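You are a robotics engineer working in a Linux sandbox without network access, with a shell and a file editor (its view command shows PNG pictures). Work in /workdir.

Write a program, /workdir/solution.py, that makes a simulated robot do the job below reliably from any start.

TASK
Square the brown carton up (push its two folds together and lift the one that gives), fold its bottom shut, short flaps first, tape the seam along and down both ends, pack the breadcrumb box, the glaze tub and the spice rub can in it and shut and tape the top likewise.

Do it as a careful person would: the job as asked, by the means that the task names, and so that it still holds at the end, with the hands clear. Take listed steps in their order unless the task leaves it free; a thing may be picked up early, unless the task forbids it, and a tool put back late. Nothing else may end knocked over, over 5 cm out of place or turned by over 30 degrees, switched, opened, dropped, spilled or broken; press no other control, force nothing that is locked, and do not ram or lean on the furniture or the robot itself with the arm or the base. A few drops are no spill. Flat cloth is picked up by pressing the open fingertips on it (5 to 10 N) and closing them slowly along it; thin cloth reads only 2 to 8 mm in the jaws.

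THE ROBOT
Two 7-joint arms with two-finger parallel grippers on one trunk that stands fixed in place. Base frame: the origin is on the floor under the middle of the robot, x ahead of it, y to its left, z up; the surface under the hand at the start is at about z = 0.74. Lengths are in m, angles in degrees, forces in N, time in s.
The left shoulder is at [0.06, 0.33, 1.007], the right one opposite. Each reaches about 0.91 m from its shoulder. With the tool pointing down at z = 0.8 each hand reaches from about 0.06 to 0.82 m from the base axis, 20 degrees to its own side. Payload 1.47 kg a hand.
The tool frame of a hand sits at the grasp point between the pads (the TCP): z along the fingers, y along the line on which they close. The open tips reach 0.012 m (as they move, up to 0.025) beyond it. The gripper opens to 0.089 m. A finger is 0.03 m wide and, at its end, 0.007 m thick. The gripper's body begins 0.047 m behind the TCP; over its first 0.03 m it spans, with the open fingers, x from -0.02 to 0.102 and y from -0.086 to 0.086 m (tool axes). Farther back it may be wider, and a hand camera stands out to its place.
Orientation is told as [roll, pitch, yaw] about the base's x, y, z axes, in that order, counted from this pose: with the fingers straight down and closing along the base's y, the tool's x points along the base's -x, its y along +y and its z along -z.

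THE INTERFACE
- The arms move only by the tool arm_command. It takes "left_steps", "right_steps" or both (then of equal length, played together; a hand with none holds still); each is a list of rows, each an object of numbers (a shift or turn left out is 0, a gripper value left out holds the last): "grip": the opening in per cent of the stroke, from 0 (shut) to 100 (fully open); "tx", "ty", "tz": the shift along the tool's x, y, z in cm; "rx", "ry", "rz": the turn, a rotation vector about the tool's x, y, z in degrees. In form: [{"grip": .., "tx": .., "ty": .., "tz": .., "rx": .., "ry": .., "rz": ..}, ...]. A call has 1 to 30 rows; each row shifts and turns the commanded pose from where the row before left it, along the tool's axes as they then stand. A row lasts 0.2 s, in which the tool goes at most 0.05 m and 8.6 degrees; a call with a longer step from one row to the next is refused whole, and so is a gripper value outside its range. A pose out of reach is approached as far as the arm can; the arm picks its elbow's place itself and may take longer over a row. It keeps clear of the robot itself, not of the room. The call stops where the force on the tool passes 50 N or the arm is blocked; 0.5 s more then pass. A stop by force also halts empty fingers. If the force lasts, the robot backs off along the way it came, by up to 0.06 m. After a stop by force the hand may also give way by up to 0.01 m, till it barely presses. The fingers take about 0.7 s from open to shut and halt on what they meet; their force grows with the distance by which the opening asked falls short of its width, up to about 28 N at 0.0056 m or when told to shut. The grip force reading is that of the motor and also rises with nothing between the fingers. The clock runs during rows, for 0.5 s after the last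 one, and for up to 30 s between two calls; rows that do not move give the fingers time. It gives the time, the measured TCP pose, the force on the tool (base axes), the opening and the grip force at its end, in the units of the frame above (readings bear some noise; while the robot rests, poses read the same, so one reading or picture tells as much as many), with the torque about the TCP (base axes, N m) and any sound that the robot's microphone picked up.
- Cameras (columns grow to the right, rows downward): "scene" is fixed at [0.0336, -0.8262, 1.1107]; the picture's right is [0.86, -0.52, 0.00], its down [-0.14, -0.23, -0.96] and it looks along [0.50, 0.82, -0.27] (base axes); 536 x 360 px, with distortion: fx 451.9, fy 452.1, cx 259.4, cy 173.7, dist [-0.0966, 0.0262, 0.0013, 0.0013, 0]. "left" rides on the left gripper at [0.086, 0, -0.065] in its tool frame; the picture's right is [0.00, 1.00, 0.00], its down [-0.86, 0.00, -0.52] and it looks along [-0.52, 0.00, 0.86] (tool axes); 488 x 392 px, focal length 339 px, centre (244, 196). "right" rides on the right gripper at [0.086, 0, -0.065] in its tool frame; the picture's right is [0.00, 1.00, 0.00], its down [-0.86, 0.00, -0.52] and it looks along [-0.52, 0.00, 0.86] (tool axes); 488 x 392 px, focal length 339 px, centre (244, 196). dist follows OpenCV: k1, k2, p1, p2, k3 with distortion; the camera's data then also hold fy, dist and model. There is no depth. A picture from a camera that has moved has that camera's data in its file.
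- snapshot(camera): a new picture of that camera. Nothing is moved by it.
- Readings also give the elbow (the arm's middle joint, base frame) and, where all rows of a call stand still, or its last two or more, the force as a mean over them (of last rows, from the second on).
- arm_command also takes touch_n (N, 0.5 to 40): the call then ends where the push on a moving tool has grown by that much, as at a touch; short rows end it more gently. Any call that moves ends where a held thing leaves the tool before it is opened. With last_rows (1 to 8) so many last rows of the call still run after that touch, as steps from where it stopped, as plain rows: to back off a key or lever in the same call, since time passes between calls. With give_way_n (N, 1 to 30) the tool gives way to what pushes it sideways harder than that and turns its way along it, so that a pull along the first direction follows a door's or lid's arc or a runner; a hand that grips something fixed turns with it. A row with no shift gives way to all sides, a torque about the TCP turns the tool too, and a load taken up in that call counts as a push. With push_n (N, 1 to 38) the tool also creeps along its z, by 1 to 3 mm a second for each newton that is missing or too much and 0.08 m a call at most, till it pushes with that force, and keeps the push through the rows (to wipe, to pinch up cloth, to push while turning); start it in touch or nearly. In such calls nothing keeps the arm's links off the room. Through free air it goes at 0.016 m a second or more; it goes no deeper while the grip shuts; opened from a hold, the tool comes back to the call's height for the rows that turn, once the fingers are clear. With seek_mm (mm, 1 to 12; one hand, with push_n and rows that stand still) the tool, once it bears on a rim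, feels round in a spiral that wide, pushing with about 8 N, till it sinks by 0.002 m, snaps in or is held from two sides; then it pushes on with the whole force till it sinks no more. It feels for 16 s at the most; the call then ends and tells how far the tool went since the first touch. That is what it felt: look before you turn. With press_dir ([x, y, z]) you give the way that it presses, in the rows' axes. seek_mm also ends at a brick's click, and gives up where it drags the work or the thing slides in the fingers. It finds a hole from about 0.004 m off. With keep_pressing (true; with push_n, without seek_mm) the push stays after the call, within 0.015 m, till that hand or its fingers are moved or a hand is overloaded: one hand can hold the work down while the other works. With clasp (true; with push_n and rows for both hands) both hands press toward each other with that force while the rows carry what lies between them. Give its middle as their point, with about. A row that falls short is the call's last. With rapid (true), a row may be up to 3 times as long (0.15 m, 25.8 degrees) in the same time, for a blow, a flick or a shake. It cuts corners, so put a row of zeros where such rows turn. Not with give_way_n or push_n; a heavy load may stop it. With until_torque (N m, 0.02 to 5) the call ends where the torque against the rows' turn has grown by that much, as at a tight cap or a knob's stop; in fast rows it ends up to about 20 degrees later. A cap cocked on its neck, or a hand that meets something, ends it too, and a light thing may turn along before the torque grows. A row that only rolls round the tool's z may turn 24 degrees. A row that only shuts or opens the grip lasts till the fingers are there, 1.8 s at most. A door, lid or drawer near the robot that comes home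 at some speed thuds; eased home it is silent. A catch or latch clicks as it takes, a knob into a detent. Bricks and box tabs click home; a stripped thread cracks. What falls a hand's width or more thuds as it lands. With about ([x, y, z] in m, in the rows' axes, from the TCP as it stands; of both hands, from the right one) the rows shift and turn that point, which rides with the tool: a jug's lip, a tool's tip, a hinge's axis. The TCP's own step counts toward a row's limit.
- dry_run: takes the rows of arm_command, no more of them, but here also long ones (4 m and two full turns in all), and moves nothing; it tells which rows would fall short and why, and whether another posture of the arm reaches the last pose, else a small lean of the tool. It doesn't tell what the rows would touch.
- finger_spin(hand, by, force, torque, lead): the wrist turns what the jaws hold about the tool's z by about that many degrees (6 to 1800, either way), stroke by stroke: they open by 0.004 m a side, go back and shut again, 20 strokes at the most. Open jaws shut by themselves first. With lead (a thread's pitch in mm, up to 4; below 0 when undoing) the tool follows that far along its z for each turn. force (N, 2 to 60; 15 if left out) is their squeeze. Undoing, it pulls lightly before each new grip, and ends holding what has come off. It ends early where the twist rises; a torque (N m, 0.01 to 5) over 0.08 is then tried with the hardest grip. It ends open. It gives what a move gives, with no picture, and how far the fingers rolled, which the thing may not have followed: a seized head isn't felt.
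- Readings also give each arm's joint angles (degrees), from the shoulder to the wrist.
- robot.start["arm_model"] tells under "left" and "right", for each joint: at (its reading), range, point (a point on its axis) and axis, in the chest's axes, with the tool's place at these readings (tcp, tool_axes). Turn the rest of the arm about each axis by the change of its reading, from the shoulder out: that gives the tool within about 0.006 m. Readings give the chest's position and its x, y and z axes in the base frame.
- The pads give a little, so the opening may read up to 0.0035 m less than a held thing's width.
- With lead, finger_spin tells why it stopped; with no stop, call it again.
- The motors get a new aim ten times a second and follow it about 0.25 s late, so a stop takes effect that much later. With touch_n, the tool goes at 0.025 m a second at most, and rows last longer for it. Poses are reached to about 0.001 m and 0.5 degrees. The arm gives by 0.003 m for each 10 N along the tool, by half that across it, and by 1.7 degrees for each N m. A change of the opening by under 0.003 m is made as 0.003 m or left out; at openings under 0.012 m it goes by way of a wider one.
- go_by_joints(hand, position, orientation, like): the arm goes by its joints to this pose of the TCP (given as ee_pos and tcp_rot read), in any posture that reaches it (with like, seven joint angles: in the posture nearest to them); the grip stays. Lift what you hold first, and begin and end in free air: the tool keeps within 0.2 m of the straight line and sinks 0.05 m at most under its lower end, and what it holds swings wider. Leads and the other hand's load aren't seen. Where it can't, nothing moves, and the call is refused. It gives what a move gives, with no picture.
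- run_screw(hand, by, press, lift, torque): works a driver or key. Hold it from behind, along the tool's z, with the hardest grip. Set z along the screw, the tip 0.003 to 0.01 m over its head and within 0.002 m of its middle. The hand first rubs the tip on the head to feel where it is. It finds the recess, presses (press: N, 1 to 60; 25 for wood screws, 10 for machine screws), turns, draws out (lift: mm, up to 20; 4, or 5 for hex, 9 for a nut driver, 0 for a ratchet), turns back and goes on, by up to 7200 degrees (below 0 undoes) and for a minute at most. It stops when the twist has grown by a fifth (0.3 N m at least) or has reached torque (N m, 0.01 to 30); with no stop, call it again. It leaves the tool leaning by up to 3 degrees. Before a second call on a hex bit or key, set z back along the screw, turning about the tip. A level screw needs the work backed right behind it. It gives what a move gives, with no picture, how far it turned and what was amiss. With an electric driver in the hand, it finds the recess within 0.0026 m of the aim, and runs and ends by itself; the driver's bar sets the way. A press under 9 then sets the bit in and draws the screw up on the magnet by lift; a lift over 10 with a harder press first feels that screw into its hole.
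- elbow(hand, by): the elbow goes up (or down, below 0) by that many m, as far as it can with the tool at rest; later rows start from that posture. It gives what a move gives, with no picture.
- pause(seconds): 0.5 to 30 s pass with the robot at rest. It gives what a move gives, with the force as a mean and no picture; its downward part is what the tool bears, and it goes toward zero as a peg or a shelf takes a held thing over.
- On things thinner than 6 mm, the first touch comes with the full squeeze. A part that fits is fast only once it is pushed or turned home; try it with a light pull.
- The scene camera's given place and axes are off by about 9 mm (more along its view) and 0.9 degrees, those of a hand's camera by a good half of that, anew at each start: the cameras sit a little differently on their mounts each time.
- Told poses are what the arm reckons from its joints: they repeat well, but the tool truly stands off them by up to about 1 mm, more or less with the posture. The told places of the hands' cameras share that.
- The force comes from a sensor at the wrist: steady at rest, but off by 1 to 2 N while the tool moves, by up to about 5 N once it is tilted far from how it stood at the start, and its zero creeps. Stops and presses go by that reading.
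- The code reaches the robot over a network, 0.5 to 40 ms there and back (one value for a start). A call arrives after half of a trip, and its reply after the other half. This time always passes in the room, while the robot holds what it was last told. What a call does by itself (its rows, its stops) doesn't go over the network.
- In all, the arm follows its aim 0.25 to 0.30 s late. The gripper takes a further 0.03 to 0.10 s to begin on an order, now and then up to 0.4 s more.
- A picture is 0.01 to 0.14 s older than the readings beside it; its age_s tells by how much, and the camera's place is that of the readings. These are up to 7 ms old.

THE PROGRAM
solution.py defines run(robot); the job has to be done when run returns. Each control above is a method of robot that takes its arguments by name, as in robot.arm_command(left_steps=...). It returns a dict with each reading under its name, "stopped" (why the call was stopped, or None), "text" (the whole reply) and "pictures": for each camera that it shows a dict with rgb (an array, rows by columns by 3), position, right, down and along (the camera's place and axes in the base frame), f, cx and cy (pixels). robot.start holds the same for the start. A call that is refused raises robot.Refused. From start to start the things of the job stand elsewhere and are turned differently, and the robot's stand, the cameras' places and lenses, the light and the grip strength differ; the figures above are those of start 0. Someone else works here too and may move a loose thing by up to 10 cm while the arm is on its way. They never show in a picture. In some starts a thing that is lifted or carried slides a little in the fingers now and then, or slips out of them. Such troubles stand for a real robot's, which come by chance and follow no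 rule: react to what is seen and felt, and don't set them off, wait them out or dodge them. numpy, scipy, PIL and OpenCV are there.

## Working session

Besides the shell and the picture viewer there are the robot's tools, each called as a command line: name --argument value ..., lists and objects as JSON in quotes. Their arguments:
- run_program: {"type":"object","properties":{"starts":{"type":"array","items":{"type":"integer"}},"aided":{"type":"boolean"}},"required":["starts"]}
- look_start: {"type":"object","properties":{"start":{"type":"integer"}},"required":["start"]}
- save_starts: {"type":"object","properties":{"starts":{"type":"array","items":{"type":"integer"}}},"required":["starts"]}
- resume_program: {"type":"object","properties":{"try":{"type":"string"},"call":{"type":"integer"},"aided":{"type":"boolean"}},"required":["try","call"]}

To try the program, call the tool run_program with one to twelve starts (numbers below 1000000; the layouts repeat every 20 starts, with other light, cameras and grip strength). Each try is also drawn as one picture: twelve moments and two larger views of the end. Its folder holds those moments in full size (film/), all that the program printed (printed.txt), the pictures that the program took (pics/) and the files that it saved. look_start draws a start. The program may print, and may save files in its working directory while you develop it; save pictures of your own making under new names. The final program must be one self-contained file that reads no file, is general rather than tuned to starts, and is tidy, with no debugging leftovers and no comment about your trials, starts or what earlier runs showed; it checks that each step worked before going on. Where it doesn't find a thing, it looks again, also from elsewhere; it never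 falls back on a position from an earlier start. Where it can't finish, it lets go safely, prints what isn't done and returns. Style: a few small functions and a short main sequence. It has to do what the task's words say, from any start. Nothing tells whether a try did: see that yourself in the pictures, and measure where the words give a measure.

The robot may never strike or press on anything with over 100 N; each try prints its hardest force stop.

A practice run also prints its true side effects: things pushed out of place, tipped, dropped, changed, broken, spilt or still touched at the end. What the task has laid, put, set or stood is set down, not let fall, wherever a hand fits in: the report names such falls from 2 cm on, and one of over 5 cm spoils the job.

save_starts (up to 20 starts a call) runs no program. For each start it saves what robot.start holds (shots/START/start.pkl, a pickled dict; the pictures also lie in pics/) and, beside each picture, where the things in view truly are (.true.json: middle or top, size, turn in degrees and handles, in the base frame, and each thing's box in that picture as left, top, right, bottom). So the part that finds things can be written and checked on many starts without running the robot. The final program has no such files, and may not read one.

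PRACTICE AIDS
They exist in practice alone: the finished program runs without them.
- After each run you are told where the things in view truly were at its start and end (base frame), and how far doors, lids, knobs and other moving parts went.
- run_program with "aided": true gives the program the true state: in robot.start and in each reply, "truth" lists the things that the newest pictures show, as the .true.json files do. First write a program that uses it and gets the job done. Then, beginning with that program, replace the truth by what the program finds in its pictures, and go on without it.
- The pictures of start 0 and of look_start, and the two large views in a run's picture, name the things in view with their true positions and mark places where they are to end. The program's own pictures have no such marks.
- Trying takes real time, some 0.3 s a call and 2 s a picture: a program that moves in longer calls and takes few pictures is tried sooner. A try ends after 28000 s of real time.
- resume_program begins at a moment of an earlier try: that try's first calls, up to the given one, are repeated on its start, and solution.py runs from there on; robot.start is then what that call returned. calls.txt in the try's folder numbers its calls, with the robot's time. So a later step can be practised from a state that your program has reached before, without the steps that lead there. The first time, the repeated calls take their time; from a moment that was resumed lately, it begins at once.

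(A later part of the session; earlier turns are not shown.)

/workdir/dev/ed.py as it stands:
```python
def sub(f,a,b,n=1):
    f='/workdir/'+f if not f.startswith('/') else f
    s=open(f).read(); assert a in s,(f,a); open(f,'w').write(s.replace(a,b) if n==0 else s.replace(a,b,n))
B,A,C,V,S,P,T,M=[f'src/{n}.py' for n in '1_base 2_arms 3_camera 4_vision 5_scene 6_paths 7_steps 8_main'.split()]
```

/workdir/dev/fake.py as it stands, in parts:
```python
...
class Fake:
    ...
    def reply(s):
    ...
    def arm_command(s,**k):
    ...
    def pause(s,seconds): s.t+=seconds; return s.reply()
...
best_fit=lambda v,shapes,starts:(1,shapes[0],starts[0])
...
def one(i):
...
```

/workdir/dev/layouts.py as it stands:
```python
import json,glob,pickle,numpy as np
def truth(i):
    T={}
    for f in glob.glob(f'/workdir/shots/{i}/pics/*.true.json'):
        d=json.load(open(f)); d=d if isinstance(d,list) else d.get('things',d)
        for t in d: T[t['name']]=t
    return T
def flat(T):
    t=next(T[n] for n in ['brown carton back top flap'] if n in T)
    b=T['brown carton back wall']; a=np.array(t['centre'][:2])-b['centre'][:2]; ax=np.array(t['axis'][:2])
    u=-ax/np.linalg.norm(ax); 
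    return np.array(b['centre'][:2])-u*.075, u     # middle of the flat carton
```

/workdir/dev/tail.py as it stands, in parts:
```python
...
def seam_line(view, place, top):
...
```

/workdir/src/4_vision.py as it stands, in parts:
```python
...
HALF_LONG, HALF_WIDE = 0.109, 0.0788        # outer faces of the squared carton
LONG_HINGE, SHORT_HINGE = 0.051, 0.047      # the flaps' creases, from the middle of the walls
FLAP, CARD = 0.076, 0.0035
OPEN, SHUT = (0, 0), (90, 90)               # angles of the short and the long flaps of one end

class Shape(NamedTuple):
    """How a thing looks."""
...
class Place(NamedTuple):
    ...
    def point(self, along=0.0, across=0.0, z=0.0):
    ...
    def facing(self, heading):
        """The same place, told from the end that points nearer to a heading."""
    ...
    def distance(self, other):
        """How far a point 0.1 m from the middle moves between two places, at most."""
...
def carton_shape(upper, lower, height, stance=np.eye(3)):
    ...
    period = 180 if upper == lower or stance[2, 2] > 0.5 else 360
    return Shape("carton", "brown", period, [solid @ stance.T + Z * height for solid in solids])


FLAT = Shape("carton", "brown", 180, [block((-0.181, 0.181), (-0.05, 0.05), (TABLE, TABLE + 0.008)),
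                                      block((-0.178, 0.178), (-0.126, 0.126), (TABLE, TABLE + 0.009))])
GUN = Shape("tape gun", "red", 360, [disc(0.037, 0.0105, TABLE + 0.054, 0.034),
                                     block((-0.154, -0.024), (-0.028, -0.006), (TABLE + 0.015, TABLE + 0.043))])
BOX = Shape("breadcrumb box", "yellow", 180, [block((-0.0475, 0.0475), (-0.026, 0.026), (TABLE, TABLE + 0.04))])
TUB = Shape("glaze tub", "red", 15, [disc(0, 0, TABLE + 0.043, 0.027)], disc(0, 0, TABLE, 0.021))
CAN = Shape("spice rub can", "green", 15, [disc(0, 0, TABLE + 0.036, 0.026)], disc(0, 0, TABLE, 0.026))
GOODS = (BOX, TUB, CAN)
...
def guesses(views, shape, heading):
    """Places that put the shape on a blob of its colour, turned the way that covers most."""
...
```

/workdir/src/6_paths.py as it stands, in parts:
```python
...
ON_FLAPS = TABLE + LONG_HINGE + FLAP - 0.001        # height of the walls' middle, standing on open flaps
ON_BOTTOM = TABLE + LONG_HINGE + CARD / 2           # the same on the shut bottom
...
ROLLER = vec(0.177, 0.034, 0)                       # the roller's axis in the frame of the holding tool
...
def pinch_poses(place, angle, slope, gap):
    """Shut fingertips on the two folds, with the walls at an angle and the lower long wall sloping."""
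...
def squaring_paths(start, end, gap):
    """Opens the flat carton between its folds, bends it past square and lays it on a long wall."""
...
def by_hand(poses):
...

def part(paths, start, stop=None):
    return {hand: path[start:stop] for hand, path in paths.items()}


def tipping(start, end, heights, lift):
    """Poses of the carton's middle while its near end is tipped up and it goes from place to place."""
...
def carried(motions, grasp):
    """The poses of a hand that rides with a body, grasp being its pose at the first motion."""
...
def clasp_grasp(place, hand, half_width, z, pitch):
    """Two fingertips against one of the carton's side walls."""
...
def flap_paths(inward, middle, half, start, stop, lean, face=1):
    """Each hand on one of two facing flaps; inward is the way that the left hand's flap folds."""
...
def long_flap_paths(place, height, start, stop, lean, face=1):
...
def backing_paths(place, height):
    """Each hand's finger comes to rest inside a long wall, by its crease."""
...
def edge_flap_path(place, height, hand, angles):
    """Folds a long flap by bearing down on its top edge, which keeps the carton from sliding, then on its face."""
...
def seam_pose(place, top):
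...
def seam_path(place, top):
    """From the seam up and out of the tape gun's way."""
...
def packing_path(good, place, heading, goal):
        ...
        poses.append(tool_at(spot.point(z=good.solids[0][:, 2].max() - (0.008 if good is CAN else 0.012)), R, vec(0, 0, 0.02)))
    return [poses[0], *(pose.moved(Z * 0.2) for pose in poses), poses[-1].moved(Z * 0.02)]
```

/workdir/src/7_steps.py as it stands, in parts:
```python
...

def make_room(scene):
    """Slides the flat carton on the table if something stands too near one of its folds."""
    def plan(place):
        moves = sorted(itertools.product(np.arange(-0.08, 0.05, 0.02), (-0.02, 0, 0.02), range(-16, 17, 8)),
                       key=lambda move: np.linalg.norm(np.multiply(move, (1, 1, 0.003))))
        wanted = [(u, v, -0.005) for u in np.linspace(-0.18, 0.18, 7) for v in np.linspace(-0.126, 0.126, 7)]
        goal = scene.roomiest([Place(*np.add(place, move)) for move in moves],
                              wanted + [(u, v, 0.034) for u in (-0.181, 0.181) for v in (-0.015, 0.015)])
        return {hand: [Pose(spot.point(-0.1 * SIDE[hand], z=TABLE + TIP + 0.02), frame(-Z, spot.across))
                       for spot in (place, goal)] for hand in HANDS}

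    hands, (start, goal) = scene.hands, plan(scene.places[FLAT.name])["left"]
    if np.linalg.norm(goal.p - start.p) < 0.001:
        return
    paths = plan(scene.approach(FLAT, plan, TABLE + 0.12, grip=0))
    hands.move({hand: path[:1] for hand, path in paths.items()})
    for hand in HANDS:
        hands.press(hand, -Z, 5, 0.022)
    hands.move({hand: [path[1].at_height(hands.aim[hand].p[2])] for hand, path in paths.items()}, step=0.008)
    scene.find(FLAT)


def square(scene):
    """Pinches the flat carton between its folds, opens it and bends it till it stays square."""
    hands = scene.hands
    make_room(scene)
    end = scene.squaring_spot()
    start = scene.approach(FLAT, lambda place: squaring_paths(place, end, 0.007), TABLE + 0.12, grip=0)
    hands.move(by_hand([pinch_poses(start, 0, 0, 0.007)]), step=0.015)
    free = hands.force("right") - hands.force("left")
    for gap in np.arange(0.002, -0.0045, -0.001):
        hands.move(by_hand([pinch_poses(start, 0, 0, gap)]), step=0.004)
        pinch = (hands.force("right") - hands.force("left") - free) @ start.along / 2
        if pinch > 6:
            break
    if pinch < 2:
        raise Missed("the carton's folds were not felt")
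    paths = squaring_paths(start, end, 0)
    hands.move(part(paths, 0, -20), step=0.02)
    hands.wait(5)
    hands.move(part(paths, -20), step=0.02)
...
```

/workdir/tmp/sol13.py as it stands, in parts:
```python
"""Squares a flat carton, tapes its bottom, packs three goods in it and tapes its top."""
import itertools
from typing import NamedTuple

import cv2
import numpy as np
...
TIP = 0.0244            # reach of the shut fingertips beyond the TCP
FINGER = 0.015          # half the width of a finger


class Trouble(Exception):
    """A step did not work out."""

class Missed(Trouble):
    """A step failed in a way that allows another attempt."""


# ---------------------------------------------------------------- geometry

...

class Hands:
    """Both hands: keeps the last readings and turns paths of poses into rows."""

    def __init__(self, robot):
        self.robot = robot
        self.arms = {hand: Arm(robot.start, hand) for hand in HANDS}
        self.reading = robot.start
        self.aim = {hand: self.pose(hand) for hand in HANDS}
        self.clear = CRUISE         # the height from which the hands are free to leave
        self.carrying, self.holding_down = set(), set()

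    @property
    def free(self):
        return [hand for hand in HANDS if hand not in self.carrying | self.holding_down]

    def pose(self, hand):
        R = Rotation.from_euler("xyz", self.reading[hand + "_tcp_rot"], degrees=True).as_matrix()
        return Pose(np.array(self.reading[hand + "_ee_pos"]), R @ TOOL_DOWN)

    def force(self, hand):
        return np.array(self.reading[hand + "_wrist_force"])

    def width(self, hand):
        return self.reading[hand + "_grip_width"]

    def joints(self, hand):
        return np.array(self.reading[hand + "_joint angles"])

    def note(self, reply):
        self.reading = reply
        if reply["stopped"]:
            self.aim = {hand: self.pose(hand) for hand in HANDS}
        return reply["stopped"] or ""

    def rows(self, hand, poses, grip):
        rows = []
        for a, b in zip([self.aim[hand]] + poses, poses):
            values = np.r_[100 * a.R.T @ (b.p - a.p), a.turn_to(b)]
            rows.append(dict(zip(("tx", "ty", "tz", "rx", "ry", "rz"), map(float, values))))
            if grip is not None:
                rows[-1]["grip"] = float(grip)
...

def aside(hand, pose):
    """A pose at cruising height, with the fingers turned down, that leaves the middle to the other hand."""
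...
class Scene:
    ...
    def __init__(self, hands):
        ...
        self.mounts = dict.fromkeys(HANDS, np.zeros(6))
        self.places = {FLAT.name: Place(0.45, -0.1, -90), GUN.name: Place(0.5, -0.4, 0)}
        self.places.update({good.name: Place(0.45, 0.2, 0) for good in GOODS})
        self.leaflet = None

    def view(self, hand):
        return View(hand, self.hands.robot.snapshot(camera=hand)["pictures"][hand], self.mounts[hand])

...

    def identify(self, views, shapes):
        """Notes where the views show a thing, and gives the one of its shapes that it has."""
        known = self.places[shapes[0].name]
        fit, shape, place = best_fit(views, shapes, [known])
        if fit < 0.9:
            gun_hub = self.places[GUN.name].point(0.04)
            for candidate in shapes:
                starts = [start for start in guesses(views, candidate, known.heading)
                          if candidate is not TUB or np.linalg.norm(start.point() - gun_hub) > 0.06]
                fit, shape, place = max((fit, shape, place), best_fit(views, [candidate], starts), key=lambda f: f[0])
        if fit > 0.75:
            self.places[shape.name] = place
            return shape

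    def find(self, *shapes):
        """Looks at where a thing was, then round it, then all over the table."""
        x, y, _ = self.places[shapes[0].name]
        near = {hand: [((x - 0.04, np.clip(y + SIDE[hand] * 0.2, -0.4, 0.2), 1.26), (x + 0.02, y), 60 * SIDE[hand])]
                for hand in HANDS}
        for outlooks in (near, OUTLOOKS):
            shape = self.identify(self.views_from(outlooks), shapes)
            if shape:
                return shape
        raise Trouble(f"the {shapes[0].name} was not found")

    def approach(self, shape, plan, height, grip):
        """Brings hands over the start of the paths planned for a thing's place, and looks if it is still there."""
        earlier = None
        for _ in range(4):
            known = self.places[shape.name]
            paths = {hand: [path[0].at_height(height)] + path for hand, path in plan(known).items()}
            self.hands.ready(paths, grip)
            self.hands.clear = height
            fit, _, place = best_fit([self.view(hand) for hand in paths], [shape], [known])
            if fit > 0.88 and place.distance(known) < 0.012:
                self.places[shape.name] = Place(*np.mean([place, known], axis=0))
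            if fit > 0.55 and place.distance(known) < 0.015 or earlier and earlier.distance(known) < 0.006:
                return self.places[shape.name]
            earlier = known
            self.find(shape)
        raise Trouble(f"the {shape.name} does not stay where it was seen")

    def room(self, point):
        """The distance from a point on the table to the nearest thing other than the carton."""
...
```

View /workdir/tmp/a.png

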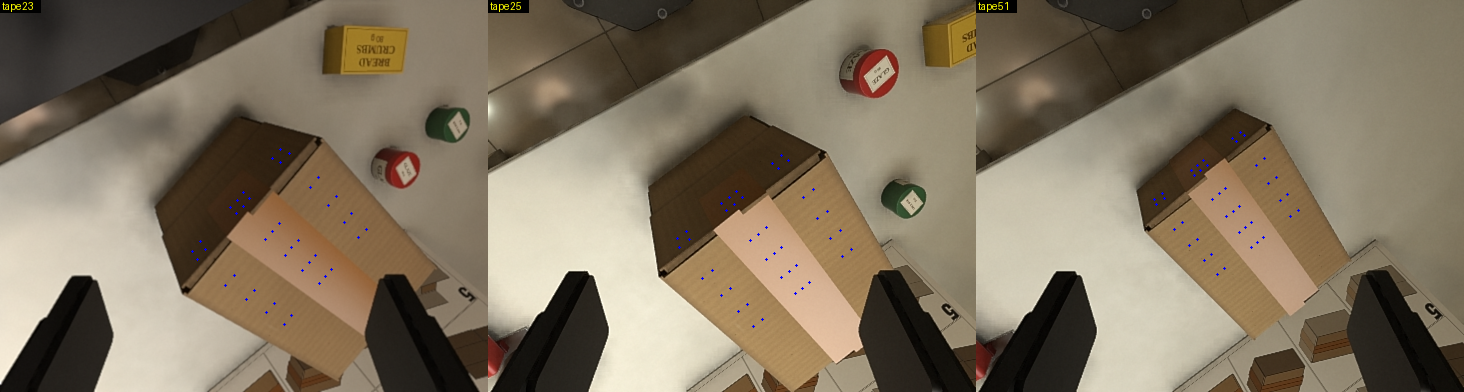

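```bash
cd /workdir && cp -r src tmp/src_before_recovery && grep -h "take>grip" runs/054_start[1-4]/log.txt | grep -o "^[0-9]* [0-9.]* [a-z_>]*\|w[0-9.]*" | paste - - - | awk '{print $3,$4,$5}' | grep carry | sort | uniq -c; python3 - <<'E'
exec(open('dev/ed.py').read())
# ---- base
sub(B,'''import itertools
from typing''','''import itertools
from collections import Counter
from contextlib import contextmanager
from typing''')
sub(B,'''class Missed(Trouble):
    """A step failed in a way that allows another attempt."""


''','')
sub(B,'''FINGER = 0.015          # half the width of a finger
''','''FINGER = 0.015          # half the width of a finger
STROKE = 0.089
ATTEMPTS = 5
''')
# ---- hands
s=open(A).read(); a=s.index('class Hands'); b=s.index('def aside')
s=s[:a]+'''class Hands:
    """Both hands: keeps the last readings and turns paths of poses into rows."""

    def __init__(self, robot):
        self.robot = robot
        self.arms = {hand: Arm(robot.start, hand) for hand in HANDS}
        self.reading = robot.start
        self.aim = {hand: self.pose(hand) for hand in HANDS}
        self.clear = CRUISE         # the height from which the hands are free to leave
        self.carrying = {}          # the least opening at which a hand still has its load
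        self.holding_down = set()
        self.heard = Counter()

    @property
    def free(self):
        return [hand for hand in HANDS if hand not in self.carrying and hand not in self.holding_down]

    def pose(self, hand):
        R = Rotation.from_euler("xyz", self.reading[hand + "_tcp_rot"], degrees=True).as_matrix()
        return Pose(np.array(self.reading[hand + "_ee_pos"]), R @ TOOL_DOWN)

    def force(self, hand):
        return np.array(self.reading[hand + "_wrist_force"])

    def width(self, hand):
        return self.reading[hand + "_grip_width"]

    def joints(self, hand):
        return np.array(self.reading[hand + "_joint angles"])

    def note(self, reply, aims=()):
        """Takes in a call's reply and checks the loads; gives why the call was stopped."""
        self.reading, stop = reply, reply["stopped"] or ""
        self.heard.update(reply["text"].partition("heard: ")[2].partition("\\n")[0].split(", "))
        self.aim.update({hand: self.pose(hand) for hand in HANDS} if stop else aims)
        for hand, least in list(self.carrying.items()):
            if self.width(hand) < least:
                del self.carrying[hand]
                raise Trouble(f"a thing slipped out of the {hand} hand")
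        if stop and "as much as was asked" not in stop and "held thing left" not in stop:
            raise Trouble(f"the arm was stopped: {stop}")
        return stop

    def rows(self, hand, poses, grip):
        rows = []
        for a, b in zip([self.aim[hand]] + poses, poses):
            values = np.r_[100 * a.R.T @ (b.p - a.p), a.turn_to(b)]
            rows.append(dict(zip(("tx", "ty", "tz", "rx", "ry", "rz"), map(float, values))))
            if grip is not None:
                rows[-1]["grip"] = float(grip[hand] if isinstance(grip, dict) else grip)
        return rows

    def sample(self, paths, step):
        """Cuts paths into rows, so that the hands reach their waypoints together."""
        poses = {hand: [self.aim[hand]] for hand in paths}
        for i in range(max(map(len, paths.values()), default=0)):
            goals = {hand: path[min(i, len(path) - 1)] for hand, path in paths.items()}
            count = max(poses[hand][-1].steps_to(goal, step) for hand, goal in goals.items())
            for hand, goal in goals.items():
                poses[hand] += poses[hand][-1].line_to(goal, count)
        return part(poses, 1)

    def move(self, paths, step=0.045, grip=None, **options):
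        """Follows {hand: waypoints}; tells whether an asked-for touch ended the move."""
        todo = self.sample(paths, step)
        while any(todo.values()):
            batch = part(todo, 0, 30)
            steps = {hand + "_steps": self.rows(hand, poses, grip) for hand, poses in batch.items()}
            stop = self.note(self.robot.arm_command(**steps, **options), {hand: batch[hand][-1] for hand in batch})
            if "as much as was asked" in stop:
                return True
            if stop:        # fingers that leave a pressed flap count as losing a thing: go on from there
                gaps = [[self.aim[hand].steps_to(pose, 0.001, 0.5) for pose in batch[hand]] for hand in batch]
                todo = self.sample(part(todo, int(np.argmin(np.sum(gaps, axis=0)))), step * 1.05)
            else:
                todo = part(todo, 30)
                self.check_arrival(paths)
        return False

    def check_arrival(self, hands):
        for hand in hands:
            if f"{hand} hand out of reach" in self.reading["text"]:
                wanted, self.aim[hand] = self.aim[hand], self.pose(hand)
                if wanted.steps_to(self.aim[hand], 0.015, 5) > 1:
                    raise Trouble(f"the {hand} hand fell short of its aim")

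    def wait(self, seconds):
        self.note(self.robot.pause(seconds=seconds))

    def shift(self, hand, by, **options):
        return self.move({hand: [self.aim[hand].moved(by)]}, **options)

    def take(self, hand, least, most):
        """Shuts the fingers and checks that they hold something of the right width."""
        self.shift(hand, 0, grip=0)
        if not least <= self.width(hand) <= most:
            self.release(hand, 0.025)
            raise Trouble(f"the {hand} hand did not get hold")
        self.carrying[hand] = least

    def release(self, hand, by):
        self.carrying.pop(hand, None)
        self.shift(hand, 0, grip=100 * min(1, (self.width(hand) + by) / STROKE))

    def press(self, hand, direction, newtons, reach, free=None, give=0.0004):
        """Creeps along a direction until the hand pushes that much harder than when it was free."""
        start, free = self.aim[hand].p, self.force(hand) if free is None else free
        while (missing := newtons - (free - self.force(hand)) @ direction) > 0.5:
            if (self.aim[hand].p - start) @ direction > reach:
                raise Trouble(f"the {hand} hand felt nothing to press on")
            self.shift(hand, direction * np.clip(missing * give, 0.001, 0.002 + 2.5 * give))

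    def let_go(self):
        """Sets down what is carried and takes both hands away."""
        for hand in list(self.carrying):
            self.move({hand: [self.aim[hand].at_height(TABLE + 0.03)]}, touch_n=4)
            self.release(hand, 0.012)
        self.holding_down.clear()
        self.move({hand: [backed(pose, 0.03)] for hand, pose in self.aim.items() if pose.p[2] < self.clear - 0.01}, 0.015)
        self.withdraw()

    def withdraw(self):
        """Takes the free hands straight up and over to their own sides."""
        self.move({hand: [pose.at_height(max(self.clear, pose.p[2])), aside(hand, pose)]
                   for hand, pose in self.aim.items()
                   if hand in self.free and np.linalg.norm(aside(hand, pose).p - pose.p) > 0.01})

    def swing(self, hand, path):
        """Goes by the joints to a path's first pose, in the posture that suits the whole path."""
        arm = self.arms[hand]
        for _, joints in arm.postures(path, self.joints(hand))[:4]:
            try:
                for leg in arm.legs(self.joints(hand), joints):
                    self.go_by_joints(hand, arm.forward(leg)[0], leg)
                return
            except self.robot.Refused:
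                continue
        raise Trouble(f"the {hand} arm has no posture for its next path")

    def go_by_joints(self, hand, pose, joints):
        angles = Rotation.from_matrix(pose.R @ TOOL_DOWN).as_euler("xyz", degrees=True)
        self.reading = self.robot.go_by_joints(hand=hand, position=pose.p.tolist(),
                                               orientation=angles.tolist(), like=joints.tolist())
        if self.note(self.reading, {hand: self.pose(hand)}):
            raise Trouble(f"the {hand} arm was stopped on its way")

    def effort(self, hand, path):
        postures = self.arms[hand].postures(round_trip(hand, path), self.joints(hand))
        return postures[0][0] if postures else np.inf

    def ready(self, paths, grip=None):
        """Brings hands from above to the first poses of their paths."""
        self.withdraw()
        if "left" in set(self.free) - set(paths):
            if max(pose.p[1] for pose in paths["right"]) > self.aim["left"].p[1] - 0.22:
                self.swing("left", [PARKED])
        for hand, path in paths.items():
            self.swing(hand, round_trip(hand, path))
        self.move(part(paths, 0, 1), grip=grip)


def part(paths, start, stop=None):
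    return {hand: path[start:stop] for hand, path in paths.items()}


'''+s[b:]
open(A,'w').write(s)
sub(P,'''def part(paths, start, stop=None):
    return {hand: path[start:stop] for hand, path in paths.items()}


''','')
# ---- scene
s=open(S).read(); a=s.index('    def identify'); b=s.index('    def room(')
s=s[:a]+'''    def identify(self, views, shapes):
        """Notes where the views show a thing and which of some shapes it has; tells whether they show it."""
        name = shapes[0].name
        known, gun_hub = self.places[name], self.places[GUN.name].point(0.04)
        fit, shape, place = best_fit(views, shapes, [known])
        for candidate in shapes if fit < 0.9 else ():
            starts = [start for start in guesses(views, candidate, known.heading)
                      if name != TUB.name or np.linalg.norm(start.point() - gun_hub) > 0.06]
            other = best_fit(views, [candidate], starts)
            if other[0] > fit + 0.01:
                fit, shape, place = other
        if fit > 0.75:
            self.shapes[name], self.places[name] = shape, place
        return fit > 0.75

    def find(self, *shapes):
        """Looks at where a thing was, then all over the table; gives the shape that it has."""
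        x, y, _ = self.places[shapes[0].name]
        near = {hand: [((x - 0.04, np.clip(y + SIDE[hand] * 0.2, -0.4, 0.2), 1.26), (x + 0.02, y), 60 * SIDE[hand])]
                for hand in HANDS}
        for outlooks in (near, OUTLOOKS):
            if self.identify(self.views_from(outlooks), shapes):
                return self.shapes[shapes[0].name]
        raise Trouble(f"the {shapes[0].name} was not found")

    def still_there(self, name, hands, correct=False):
        """Tells whether some hands see a thing at its place, which a good view may correct a little."""
        known = self.places[name]
        fit, _, place = best_fit([self.view(hand) for hand in hands], [self.shapes[name]], [known])
        if correct and fit > 0.88 and place.distance(known) < 0.012:
            self.places[name] = Place(*np.mean([place, known], axis=0))
        return fit > 0.5 and place.distance(known) < 0.015

    def approach(self, name, plan, height, grip):
        """Lowers hands by feel to the start of the paths planned for a thing's place, looking before and after."""
        earlier = None
        for _ in range(4):
            known = self.places[name]
            confirmed = earlier is not None and earlier.distance(known) < 0.006
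            paths = {hand: [path[0].at_height(height)] + path for hand, path in plan(known).items()}
            self.hands.ready(paths, grip)
            self.hands.clear = height
            if self.still_there(name, paths, correct=True) or confirmed:
                blocked = self.hands.move(part(plan(self.places[name]), 0, 1), step=0.02, touch_n=5)
                if not blocked and (self.still_there(name, paths) or confirmed):
                    return self.places[name]
            earlier = known
            self.find(self.shapes[name])
        raise Trouble(f"the hands did not get to the {name}")

    @contextmanager
    def making(self, wanted):
        """Looks after the work inside, however it ends, whether the carton has taken the shape wanted."""
        before = self.shapes[CARTON]
        try:
            yield
        except Trouble as trouble:
            print(f"Broke off: {trouble}.")
            self.hands.let_go()
        if self.find(wanted, before) is not wanted:
            raise Trouble("the carton has not taken its new shape")

'''+s[b:]
s=s.replace('''        self.places = {FLAT.name: Place(0.45, -0.1, -90), GUN.name: Place(0.5, -0.4, 0)}
''','''        self.shapes = {shape.name: shape for shape in (FLAT, GUN, *GOODS)}
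        self.places = {CARTON: Place(0.45, -0.1, -90), GUN.name: Place(0.5, -0.4, 0)}
''').replace('''        self.leaflet = None
''','''        self.leaflet = None
        self.gun_home = None        # where the tape gun was taken from, until it is back there
        self.tape_laid = Counter()  # how often tape was heard coming off the roll, for each stretch
''')
open(S,'w').write(s)
sub(V,'OPEN, SHUT = (0, 0)','CARTON = "carton"\nOPEN, SHUT = (0, 0)'); sub(V,'Shape("carton"','Shape(CARTON',0)
# ---- steps
s=open(T).read(); a=s.index('def make_room')
s=s[:a]+'''def make_room(scene):
    """Slides the flat carton on the table if something stands too near one of its folds."""
    def plan(place):
        moves = sorted(itertools.product(np.arange(-0.08, 0.05, 0.02), (-0.02, 0, 0.02), range(-16, 17, 8)),
                       key=lambda move: np.linalg.norm(np.multiply(move, (1, 1, 0.003))))
        wanted = [(u, v, -0.005) for u in np.linspace(-0.18, 0.18, 7) for v in np.linspace(-0.126, 0.126, 7)]
        goal = scene.roomiest([Place(*np.add(place, move)) for move in moves],
                              wanted + [(u, v, 0.034) for u in (-0.181, 0.181) for v in (-0.015, 0.015)])
        return {hand: [Pose(spot.point(-0.1 * SIDE[hand], z=TABLE + TIP + 0.02), frame(-Z, spot.across))
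                       for spot in (place, goal)] for hand in HANDS}

    hands, (start, goal) = scene.hands, plan(scene.places[CARTON])["left"]
    if np.linalg.norm(goal.p - start.p) < 0.001:
        return
    paths = plan(scene.approach(CARTON, plan, TABLE + 0.12, grip=0))
    for hand in HANDS:
        hands.press(hand, -Z, 5, 0.022)
    hands.move({hand: [path[1].at_height(hands.aim[hand].p[2])] for hand, path in paths.items()}, step=0.008)
    scene.find(FLAT)


def pinch(hands, poses_at, gaps, way, newtons):
    """Narrows the gap between the hands and the carton until they press on it from both sides."""
    free = hands.force("right") - hands.force("left")
    for gap in gaps:
        hands.move(poses_at(gap), step=0.005)
        force = (hands.force("right") - hands.force("left") - free) @ way / 2
        if force > newtons:
            break
    if force < 2:
        raise Trouble("the carton was not felt between the hands")
    return gap


def square(scene):
    """Pinches the flat carton between its folds, opens it and bends it till it stays square."""
    hands, end = scene.hands, scene.squaring_spot()

    def beside(place, gap=0.007):
        return by_hand([pinch_poses(place, 0, 0, gap)])

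    def plan(place):
        return {hand: beside(place)[hand] + path for hand, path in squaring_paths(place, end, 0.007).items()}

    make_room(scene)
    start = scene.approach(CARTON, plan, TABLE + 0.12, grip=0)
    pinch(hands, lambda gap: beside(start, gap), np.arange(0.002, -0.0045, -0.001), start.along, 6)
    paths, hands.clear = squaring_paths(start, end, 0), TABLE + 0.21
    with scene.making(LYING):
        hands.move(part(paths, 0, -20), step=0.02)
        hands.wait(5)
        hands.move(part(paths, -20), step=0.02)
        hands.move({"left": [hands.aim["left"].moved(-end.along * 0.02)],
                    "right": [hands.aim["right"].moved(end.along * 0.03 + Z * 0.015)]}, step=0.006)
        scene.places[CARTON] = end


def tumble(scene, wanted, facing, goal, half_width, heights, pitches):
    """Clasps the carton between both hands, which face it turned by an angle, and tips its near end up."""
    hands = scene.hands

    def paths(place, gap):
        start = place._replace(heading=place.heading + facing)
        motions, z = tipping(start, goal, heights, 0.02), max(heights[0], TABLE + 0.1)
        return {hand: carried(motions, clasp_grasp(start, hand, half_width + gap, z, pitch))
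                for hand, pitch in zip(HANDS, pitches)}

    place = scene.approach(CARTON, lambda place: paths(place, 0.025), heights[0] + 0.13, grip=55)
    hands.move(part(paths(place, 0.009), 0, 1), step=0.006)
    gap = pinch(hands, lambda gap: part(paths(place, gap), 0, 1), (0.006, *np.arange(0.003, -0.007, -0.0015)),
                toward(X, Y, place.heading + facing), 2)
    hands.clear = heights[1] + 0.13
    with scene.making(wanted):
        hands.move(part(paths(place, gap), 1), step=0.03, clasp=True, push_n=5)
        hands.move(part(paths(place, 0.03), -1), step=0.008)
        scene.places[CARTON] = goal


def stand_up(scene):
    tumble(scene, BOTTOM.shape(), 0, scene.folding_spot(), HALF_LONG, (TABLE + HALF_WIDE, ON_FLAPS), (40, 40))


def lay_over(scene):
    spot = scene.taping_spot(BOTTOM.leftmost)
    goal = Place(spot.x + 0.04, np.clip(spot.y - 0.025, -0.15, -0.11), -90)
    tumble(scene, ON_END, 90, goal, HALF_WIDE, (ON_FLAPS, TABLE + HALF_LONG), (24, 42))


def carry(scene, plan, height, wanted, goal):
    """Takes the carton by a flap at the first pose of a planned path and sets it down at the last."""
    hands = scene.hands
    path = plan(scene.approach(CARTON, lambda place: {"right": [backed(plan(place)[0], 0.06)] + plan(place)}, height, 40))
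    hands.move({"right": path[:1]}, step=0.015)
    hands.take("right", 0.0005, 0.008)
    with scene.making(wanted):
        hands.move({"right": path[:-1]}, step=0.025)
        hands.move({"right": path[-1:]}, step=0.006)
        hands.release("right", 0.033)
        hands.move({"right": [backed(hands.aim["right"], 0.05)]}, step=0.025)
        scene.places[CARTON] = goal


def open_upward(scene):
    """Stands the carton on its bottom by one long flap."""
    goal = scene.folding_spot()

    def plan(place):
        motions = tipping(place, goal._replace(heading=goal.heading - 90), (TABLE + HALF_LONG, ON_BOTTOM), 0.02)
        spot = place.point(CARD / 2 - HALF_WIDE, -0.112, TABLE + HALF_LONG + 0.025)
        return carried(motions, Pose(spot, frame(toward(-Z, place.across, 43), Z)))

    carry(scene, plan, TABLE + 0.26, TOP.shape(), goal)


def swivel(scene, end, goal):
    """Turns and shifts the standing carton to a place by its far long flap, unless it is there."""
    def plan(place):
        spots = [Place(*(place + np.subtract(goal, place) * k)) for k in np.linspace(0, 1, 12)]
        poses = [Pose(spot.point(0, HALF_WIDE - CARD / 2, end.top + 0.06), frame(-Z, -spot.along)) for spot in spots]
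        return poses[:1] + [pose.moved(Z * 0.008) for pose in poses] + poses[-1:]

    for _ in range(ATTEMPTS):
        scene.places[CARTON] = scene.places[CARTON].facing(-130)
        if scene.places[CARTON].distance(goal) < 0.035:
            return
        carry(scene, plan, end.clear, scene.shapes[CARTON], goal)
    raise Trouble("the carton does not come to its place")


def bend(hands, paths, seconds):
    """Bends flaps along paths, holds them while their creases set and lets them spring back."""
    hands.move(part(paths, 0, 1))
    free = {hand: hands.force(hand) for hand in HANDS}
    hands.move(paths, step=0.02)
    felt = min(np.linalg.norm(hands.force(hand) - free[hand]) for hand in HANDS)
    hands.wait(seconds)
    hands.move({hand: path[::-1][:len(path) * 2 // 3 + 1] for hand, path in paths.items()}, step=0.02)
    if felt < 1.5:
        raise Trouble("a flap was not felt")


def spread_long_flaps(scene):
    """Bends the top's long flaps outward to let a hand in, while a finger backs the opposite wall."""
    def paths(place, hand):
        return {**backing_paths(place, TOP.height), hand: long_flap_paths(place, TOP.height, 20, -50, 25, -1)[hand]}

    def plan(place):
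        return {hand: paths(place, "left")[hand] + paths(place, "right")[hand] for hand in HANDS}

    swivel(scene, TOP, scene.folding_spot())
    place = scene.approach(CARTON, plan, TOP.clear, grip=0)
    for hand in HANDS:
        bend(scene.hands, paths(place, hand), 2)
    scene.find(TOP.shape(0, SPREAD))


def raise_long_flaps(scene):
    def plan(place):
        return long_flap_paths(place, TOP.height, SPREAD - 20, 7, 20)

    bend(scene.hands, plan(scene.approach(CARTON, plan, TOP.clear, grip=0)), 2)
    scene.shapes[CARTON] = TOP.shape()


def fold_short_flaps(scene, end):
    """Folds both at once, so that the carton stays put."""
    def plan(place):
        return flap_paths(place.along, place.point(z=end.height + SHORT_HINGE), HALF_LONG, -20, end.peak, 22)

    swivel(scene, end, scene.folding_spot())
    paths = plan(scene.approach(CARTON, plan, end.clear, grip=0))
    with scene.making(end.shape(SET)):
        bend(scene.hands, paths, 3)


def turn_seam(scene, end):
    swivel(scene, end, scene.taping_spot(end.leftmost))


def fold_long_flaps(scene, end):
    """Folds the left long flap while the right hand keeps the short ones down, then the right one."""
    hands = scene.hands

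    def plan(place):
        hold = Pose(place.point(0, 0.03, end.height + SHORT_HINGE), frame(-Z, place.across))
        left, right = (edge_flap_path(place, end.height, hand, range(0, 89, 4)) for hand in HANDS)
        return {"left": [left[0].moved(Z * 0.02)] + left,
                "right": [hold.moved(Z * 0.04), hold, hold.at_height(end.clear), right[0].at_height(end.clear)] + right}

    left, right = plan(scene.approach(CARTON, plan, end.clear, grip={"left": 0, "right": 100})).values()
    with scene.making(end.shape(SET, ROOF)):
        free = hands.force("left")
        hands.move({"left": left[1:2], "right": right[1:2]}, step=0.008)
        hands.move({"left": left[1:18]}, step=0.015)
        hands.move({"right": right[2:3]})
        hands.move({"right": [right[3], right[4].moved(Z * 0.01)]}, grip=0)
        hands.move({"left": left[18:]}, step=0.015)
        hands.press("left", -Z, 10, 0.02, free)
        hands.move({"right": right[4:]}, step=0.015)
        hands.wait(3)


# ---------------------------------------------------------------- packing

def packing_choice(scene, good, along, cameras):
    """The hand and the headings of its camera, at the good and in the carton, that strain the arm least."""
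    carton, seen = scene.places[CARTON], scene.places[good.name]
    choices = []
    for hand, ahead in (("left", -45), ("right", 45)):
        headings = ahead + np.array([0, -60, 60, -120, 120])
        if good is BOX:
            headings = {round(seen.facing(heading).heading) for heading in headings}
        for heading, camera in itertools.product(headings, cameras):
            goal = Place(*carton.point(along)[:2], ahead + (carton.heading + camera - ahead + 180) % 360 - 180)
            path = packing_path(good, seen, heading, goal)
            lens = path[0].p + path[0].R @ CAMERA_PLACE - carton.point()
            if abs(lens @ carton.along) > HALF_LONG + 0.035 or abs(lens @ carton.across) > HALF_WIDE + 0.07:
                effort = scene.hands.effort(hand, [path[1]] + path) + 3 * (hand == "right")
                choices.append((effort, hand, heading, goal))
                if effort < 1.5:
                    return choices[-1][1:]
    return min(choices)[1:]


def in_carton(scene, name):
    carton = scene.places[CARTON]
    offset = scene.places[name].point() - carton.point()
    return abs(offset @ carton.along) < HALF_LONG and abs(offset @ carton.across) < HALF_WIDE


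def pack(scene, good, along, cameras):
    """Sets a good into the carton at a spot along it, with the hand's camera at one of some angles to that way."""
    hands = scene.hands
    hand, heading, goal = packing_choice(scene, good, along, cameras)

    def plan(place):
        return {hand: packing_path(good, place, place.facing(heading).heading if good is BOX else heading, goal)}

    poses = plan(scene.approach(good.name, plan, TABLE + 0.13, grip=85))[hand]
    try:
        hands.take(hand, 0.044, 0.058)
        hands.move({hand: poses[1:-1]}, step=0.035)
        hands.move({hand: poses[-1:]}, step=0.02)
        hands.shift(hand, -Z * 0.04, step=0.004, touch_n=2.5)
        hands.release(hand, 0.005)
        hands.shift(hand, Z * 0.02, step=0.007)
        hands.move({hand: poses[-2:-1]}, step=0.03, grip=45)
        scene.places[good.name] = goal
        packed = scene.still_there(good.name, [hand])
    except Trouble as trouble:
        print(f"Broke off: {trouble}.")
        hands.let_go()
        packed = False
    if not packed:
        scene.find(scene.shapes[CARTON])
        scene.find(good)
    if not in_carton(scene, good.name):
        raise Trouble(f"the {good.name} is not in the carton")
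    del scene.places[good.name]


# ---------------------------------------------------------------- taping

RIPS = {"up": 2, "half": 2, "on": 5, "down": 2}     # at least so often the tape is heard on each stretch


def hold_seam(scene, end):
    """Presses the long flaps shut with the left hand and tells where that leaves the seam."""
    def plan(place):
        return {"left": [seam_pose(place, end.top + 0.07)] + seam_path(place, end.top)}

    hands = scene.hands
    place = scene.approach(CARTON, plan, end.top + 0.1, grip=80)
    free = hands.force("left")
    hands.move({"left": [seam_pose(place, end.top + 0.008)]}, step=0.01)
    hands.press("left", -Z, 16, 0.02, free)
    hands.holding_down.add("left")
    place, contrast = seam_line(scene.view("left"), place, end.top)
    if contrast < 0.03:
        raise Trouble("the long flaps do not meet")
    scene.places[CARTON] = place
    return place


def steady_carton(hands, place, end):
    """Moves the left hand from the seam to the edge of the top, where the tape gun passes it."""
    steady = steadying_pose(place, end.top)
    hands.move({"left": seam_path(place, end.top)[1:]}, step=0.03)
    hands.swing("left", [steady.moved(Z * 0.08 - place.across * 0.16), steady])
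    hands.move({"left": [steady.moved(Z * 0.04), steady.moved(Z * 0.005)]}, step=0.025, grip=60)
    hands.press("left", -Z, 14, 0.025)


def take_gun(scene, way):
    """Lifts the tape gun in a posture that suits its way and the way back."""
    def plan(gun):
        home = gun_grasp(scene.gun_home or gun)
        return {"right": [gun_grasp(gun), gun_grasp(gun).at_height(1), *way, home.at_height(1), home]}

    gun = scene.approach(GUN.name, plan, TABLE + 0.15, grip=50)
    scene.hands.take("right", 0.017, 0.027)
    scene.gun_home = scene.gun_home or gun
    scene.hands.move({"right": [gun_grasp(gun).at_height(1)]}, step=0.035)


def lay_gun_down(scene):
    hands, home = scene.hands, gun_grasp(scene.gun_home)
    hands.move({"right": [home.at_height(1), home.moved(Z * 0.06)]}, step=0.035)
    hands.move({"right": [home.moved(-Z * 0.01)]}, touch_n=10)
    hands.release("right", 0.023)
    scene.places[GUN.name], scene.gun_home = scene.gun_home, None


def put_gun_back(scene):
    """Finds the tape gun if it was lost on its way, and takes it back to its place."""
    if scene.gun_home:
        scene.find(GUN)
        take_gun(scene, [])
        lay_gun_down(scene)


def run_gun(scene, place, end, legs):
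    """Rolls the gun up the far wall, along the seam and down the near wall, listening for the tape."""
    hands = scene.hands
    hands.move({"right": legs["come"][:-1]}, step=0.035)
    hands.move({"right": legs["come"][-1:]}, step=0.02)
    free = hands.force("right")
    try:
        for name, push in (("up", place.along), ("half", -Z), ("on", -Z), ("down", -place.along)):
            if name == "on":
                steady_carton(hands, place, end)
            hands.heard.clear()
            hands.press("right", push, 6.5, 0.04, free, give=0.001 if push[2] == 0 else 0.0004)
            depth = (hands.aim["right"].p - legs[name][0].p) @ push
            hands.move({"right": [pose.moved(push * depth) for pose in legs[name][1:]]}, step=0.005)
            scene.tape_laid[end.name, name] += hands.heard["rip"]
            if scene.tape_laid[end.name, name] < RIPS[name]:
                raise Trouble("the tape did not come off the roll")
    finally:
        if "right" in hands.carrying:
            hands.shift("right", -push * 0.035, step=0.01)
            roller = hands.aim["right"].p + hands.aim["right"].R @ ROLLER
            over = hands.aim["right"].moved(Z * (end.top + 0.07 - roller[2]))
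            hands.move({"right": [over, legs["leave"][-1]]}, step=0.035)
            lay_gun_down(scene)


def tape(scene, end):
    """Holds the long flaps shut with the left hand while the right one tapes them."""
    hands = scene.hands
    put_gun_back(scene)
    place = hold_seam(scene, end)
    legs = taping_legs(place, end.top)
    with scene.making(end.shape(*SHUT)):
        take_gun(scene, sum(legs.values(), []))
        run_gun(scene, place, end, legs)
        hands.shift("left", Z * 0.05 - place.across * 0.03)
        hands.holding_down.clear()
    if any(scene.tape_laid[end.name, name] < least for name, least in RIPS.items()):
        raise Trouble(f"the tape on the {end.name} is not whole")


# ---------------------------------------------------------------- the job

JOB = [("look over the table", Scene.survey),
       ("square the carton", square),
       ("stand it bottom up", stand_up),
       ("fold the bottom's short flaps", fold_short_flaps, BOTTOM),
       ("turn the bottom's seam to the tape gun", turn_seam, BOTTOM),
       ("fold the bottom's long flaps", fold_long_flaps, BOTTOM),
       ("tape the bottom", tape, BOTTOM),
       ("put the tape gun back", put_gun_back),
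       ("lay the carton over", lay_over),
       ("stand it top up", open_upward),
       ("spread the top's long flaps", spread_long_flaps),
       ("pack the breadcrumb box", pack, BOX, 0, (90, -90)),
       ("pack the glaze tub", pack, TUB, 0.066, (180,)),
       ("pack the spice rub can", pack, CAN, -0.066, (0,)),
       ("raise the top's long flaps", raise_long_flaps),
       ("fold the top's short flaps", fold_short_flaps, TOP),
       ("turn the top's seam to the tape gun", turn_seam, TOP),
       ("fold the top's long flaps", fold_long_flaps, TOP),
       ("tape the top", tape, TOP),
       ("put the tape gun back", put_gun_back)]
'''
open(T,'w').write(s)
sub(P,"poses[-1].moved(Z * 0.02)]","poses[-1].moved(Z * 0.035)]")
open(M,'w').write('''

def attempt(scene, name, step, *arguments):
    """Does a step, and again after letting go if it goes wrong; tells whether it worked."""
    for count in range(ATTEMPTS):
        try:
            if count:
                scene.hands.let_go()
            step(scene, *arguments)
            return True
        except (Trouble, scene.hands.robot.Refused) as trouble:
            print(f"Trying to {name}: {trouble}.")
    return False


def run(robot):
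    scene = Scene(Hands(robot))
    for done, entry in enumerate(JOB):
        if not attempt(scene, *entry):
            print("Not done:", "; ".join(name for name, *_ in JOB[done:]))
            break
    attempt(scene, "take the hands away", lambda scene: scene.hands.let_go())
''')
E
cat dev/fake.py
```

```text
      1 open_upward>carry>take>grip w48.7 w3.7
      2 open_upward>carry>take>grip w49.1 w3.6
      4 swivel>carry>take>grip w0.0 w3.6
      1 swivel>carry>take>grip w0.0 w3.7
"""kinematic stand-in for the robot: checks code and postures over the 20 layouts"""
import warnings; warnings.simplefilter('ignore')
import sys,pickle,glob,time,traceback
sys.path.insert(0,'/workdir/dev')
from layouts import truth,flat
for f in sorted(glob.glob('/workdir/src/*.py')): exec(compile(open(f).read(),f,'exec'))
import os; VERB=os.environ.get('V'); LIM=float(os.environ.get('LIM',4)); STEPS=eval(os.environ.get('STEPS','range(99)'))
GUNS={0:(.45,-.43,10),2:(.40,-.46,10),4:(.53,-.40,10),6:(.54,-.44,10),8:(.42,-.42,20),10:(.42,-.4,10),11:(.47,-.42,36),16:(.47,-.40,10),17:(.55,-.40,10),18:(.5,-.45,20),19:(.55,-.36,10)}
class Fake:
    class Refused(Exception): pass
    def __init__(s,i):
        s.start=pickle.load(open(f'/workdir/shots/{i}/start.pkl','rb')); s.A={h:Arm(s.start,h) for h in HANDS}
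        s.q={h:np.array(s.start[h+'_joint angles']) for h in HANDS}; s.P={h:s.A[h].forward(s.q[h])[0] for h in HANDS}; s.t=0; s.near=s.handle=1; s.gun=0; s.why={}; s.worst={h:0 for h in HANDS}; s.g=dict(left=.089,right=.089)
        s.start=dict(s.start,**s.reply())
    def reply(s):
        r=dict(t=s.t,stopped=None,text='heard: rip')
        for h in HANDS:
            r[h+'_ee_pos']=s.P[h].p; r[h+'_tcp_rot']=Rotation.from_matrix(s.P[h].R@TOOL_DOWN).as_euler('xyz',degrees=True)
            r[h+'_joint angles']=s.q[h]; r[h+'_wrist_force']=s.P[h].p*0+np.random.randn(3)*30; r[h+'_grip_width']=s.g[h]
        return r
    def arm_command(s,**k):
        for i in range(30):
            for h,r in [(h,k[h+'_steps'][i]) for h in HANDS if i<len(k.get(h+'_steps',[]))]:
                d=vec(r['tx'],r['ty'],r['tz'])/100; w=vec(r['rx'],r['ry'],r['rz']); assert np.linalg.norm(d)<=.05 and np.linalg.norm(w)<=8.6
                P=s.P[h]; s.P[h]=Pose(P.p+P.R@d,P.R@Rotation.from_rotvec(w,degrees=True).as_matrix())
                q=s.A[h].solve(s.P[h],s.q[h],20)
                if q is None: raise Trouble(f'{h} out of reach at {s.P[h].p.round(3)} q={s.q[h].round()}')
                s.q[h]=q; s.see(h,'rows')
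        s.t+=.5+.2*max(len(k.get(h+'_steps',[])) for h in HANDS); return s.reply()
    def pause(s,seconds): s.t+=seconds; return s.reply()
    def see(s,h,how):
        A=s.A[h]; q=s.q[h]; w=A.strain(q)
        def body(h):
            P,pts,ax=s.A[h].forward(s.q[h]); wr=P.p-.25*P.R[:,2]
            return np.vstack([P.p-np.outer(np.linspace(.07,.25,6),P.R[:,2]),np.linspace(pts[5],pts[3],8)])
        d=np.linalg.norm(body('left')[:,None]-body('right'),axis=2).min()
        if d<s.near: s.near=d; s.nearwhy=(np.unravel_index(np.linalg.norm(body('left')[:,None]-body('right'),axis=2).argmin(),(14,14)),s.P['left'].p.round(2),s.P['right'].p.round(2),s.q['left'].round(),s.q['right'].round())
        if h=='right' and any(f.name=='roll' for f in traceback.extract_stack()) or s.gun:
            P,pts,ax=s.A['right'].forward(s.q['right']); e=P.p-.118*P.R[:,0]-pts[2]; s.handle=min(s.handle,np.linalg.norm(e-ax[2]*(e@ax[2])))
        if w>s.worst[h]:
            _,pts,ax=A.forward(q); s.worst[h]=w
            fn=[f.name+':'+str(f.lineno) for f in traceback.extract_stack() if 'src/' in f.filename]
            s.why[h]=f"{how} {'>'.join(fn[:4])} p={s.P[h].p.round(2)} q={q.round().astype(int)} elbow y={pts[3][1]:.2f} z={pts[3][2]:.2f} out={(pts[3]+.1*ax[3])[1]:.3f}"
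    def go_by_joints(s,hand,position,orientation,like):
        s.t+=1+np.abs(s.q[hand]-like).max()/60; s.q[hand]=np.array(like); s.P[hand]=s.A[hand].forward(s.q[hand])[0]; s.see(hand,'joints'); return s.reply()
def setup(i):
    T=truth(i); R=Fake(i); S=Scene(Hands(R)); c,u=flat(T)
    tp=lambda n:Place(*T[n]['centre'][:2],T[n]['yaw'])
    P={'carton':Place(*c,np.degrees(np.arctan2(u[1],u[0]))),'tape gun':tp('red tape gun') if 'red tape gun' in T else Place(*GUNS[i]),**{g.name:tp(g.name) for g in GOODS}}
    L=tp('carton leaflet') if 'carton leaflet' in T else {11:Place(.74,-.1,-110),13:Place(.78,-.1,-90),15:Place(.81,-.1,-90),17:Place(.82,-.1,-90),18:Place(.73,-.1,-95)}[i]
    f=L.point(0,-.0965); a=L.along[0]/L.along[1]
    def survey(s): [s.hands.swing(h, [Pose(vec(0.47, y, 1.13), frame(-Z, -Y))]) for h,y in (('right',-.28),('left',.18))]; a_=s.hands.arms['left']; a_.wall=R.A['left'].wall=max(a_.wall,{4:.6,10:.59,19:.6,17:.61,7:.55,8:.55,1:.55}.get(i,0)); s.views_from(OUTLOOKS); s.places=P; s.leaflet=vec(a,f[0]-a*f[1])
    JOB[0]=('survey',survey); return R,S
Scene.view=lambda s,h:None
Scene.identify=lambda s,v,shapes:shapes[0]
best_fit=lambda v,shapes,starts:(1,shapes[0],starts[0])
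refine=lambda v,sh,p:p
tints=lambda v:(1,1,1)
class V0:
    def sample(s,l,g): return np.array([[[1],[1],[1],[0],[0],[0],[0]]]*6)
Scene.view=lambda s,h:V0()
Hands.take=lambda s,*a:None
Hands.press=lambda s,h,d,*a:s.shift(h,d*.01)
real_postures=Arm.postures
NAMES='J1 J2 J3 J4 J5 J6 J7 straight J4hi wrist swivel low in wall pole'.split()
def terms(A,joints):
    _, points, axes = A.forward(joints); housing = points[3] + 0.1 * axes[3]
    return f"q={joints.round().astype(int)} p={A.forward(joints)[0].p.round(2)} out={housing[1]:.3f}/{A.wall:.2f} ey={points[3][1]:.2f} ez={points[3][2]:.2f}"
def explain(A,path,now):
    global MOST_STRAIN
    keep=MOST_STRAIN; MOST_STRAIN=300; F=real_postures(A,path,now); MOST_STRAIN=keep; o=''
    for st,q in F[:2]:
        poses=path[:1]
        for pose in path[1:]: poses+=poses[-1].line_to(pose,poses[-1].steps_to(pose,.05,12))
        w=(0,q); sw=A.swing_strain(now,q)
        for P in poses:
            q=A.solve(P,q,10)
            if q is None: break
            if A.strain(q)>w[0]: w=(A.strain(q),q)
        o+=f'\n        best {st:.0f} swing {sw:.0f} {terms(A,w[1])}'
    return o or ' none'
real_swing=Hands.swing
def swing(s,hand,path):
    try: real_swing(s,hand,path)
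    except Trouble as e: raise Trouble(str(e)+explain(s.arms[hand],path,s.joints(hand)))
Hands.swing=swing
real_choice=packing_choice; CH=[]
def packing_choice(scene,good,*a):
    t=time.process_time(); r=real_choice(scene,good,*a); CH.append(f"{good.name[0]}({scene.places[good.name].x:.2f},{scene.places[good.name].y:.2f}){r[0][0].upper()}{r[1]:.0f}>{r[2].heading:.0f}/{time.process_time()-t:.0f}s"); return r
def one(i):
    CH.clear(); return one_(i)+(' '+' '.join(CH) if VERB else '')
def one_(i):
    R,S=setup(i); o=f'{i:2d}'
    for n,(name,step,*args) in enumerate(JOB):
        R.worst={h:0 for h in HANDS}; R.near=R.handle=1
        if n not in STEPS: break
        for _ in range(6):
            try: step(S,*args); break
            except Missed: continue
            except Trouble as e: o+=f'\n     [{name}: {e}]'; R.q={h:np.array(R.start[h+'_joint angles']) for h in HANDS}; R.P={h:R.A[h].forward(R.q[h])[0] for h in HANDS}; S.hands.aim=dict(R.P); S.hands.reading=R.reply(); return o
        w=max(R.worst.values())
        h=HANDS[R.worst["right"]==w]
        if w>LIM: o+=f'\n   {n}{h[0]} {w:.0f} {R.why[h]}' if VERB else f' {n}{h[0].upper()}:{w:.0f}'
        if R.near<.115: o+=f' {n}near{R.near:.2f}'+(str(R.nearwhy) if VERB else '')
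        if R.handle<.16: o+=f' {n}gun{R.handle:.3f}'
        if n==0: o+=' S=%.2f %.2f F=%.2f %.2f W=%.2f %.2f %.0f'%(*S.squaring_spot()[:2],*S.folding_spot()[:2],*S.taping_spot(TOP.leftmost))
    return o+f' t={R.t:.0f}'
if __name__=='__main__':
    from multiprocessing import Pool
    for r in Pool(2).imap(one,[int(a) for a in sys.argv[1:]] or range(20)): print(r,flush=True)
```

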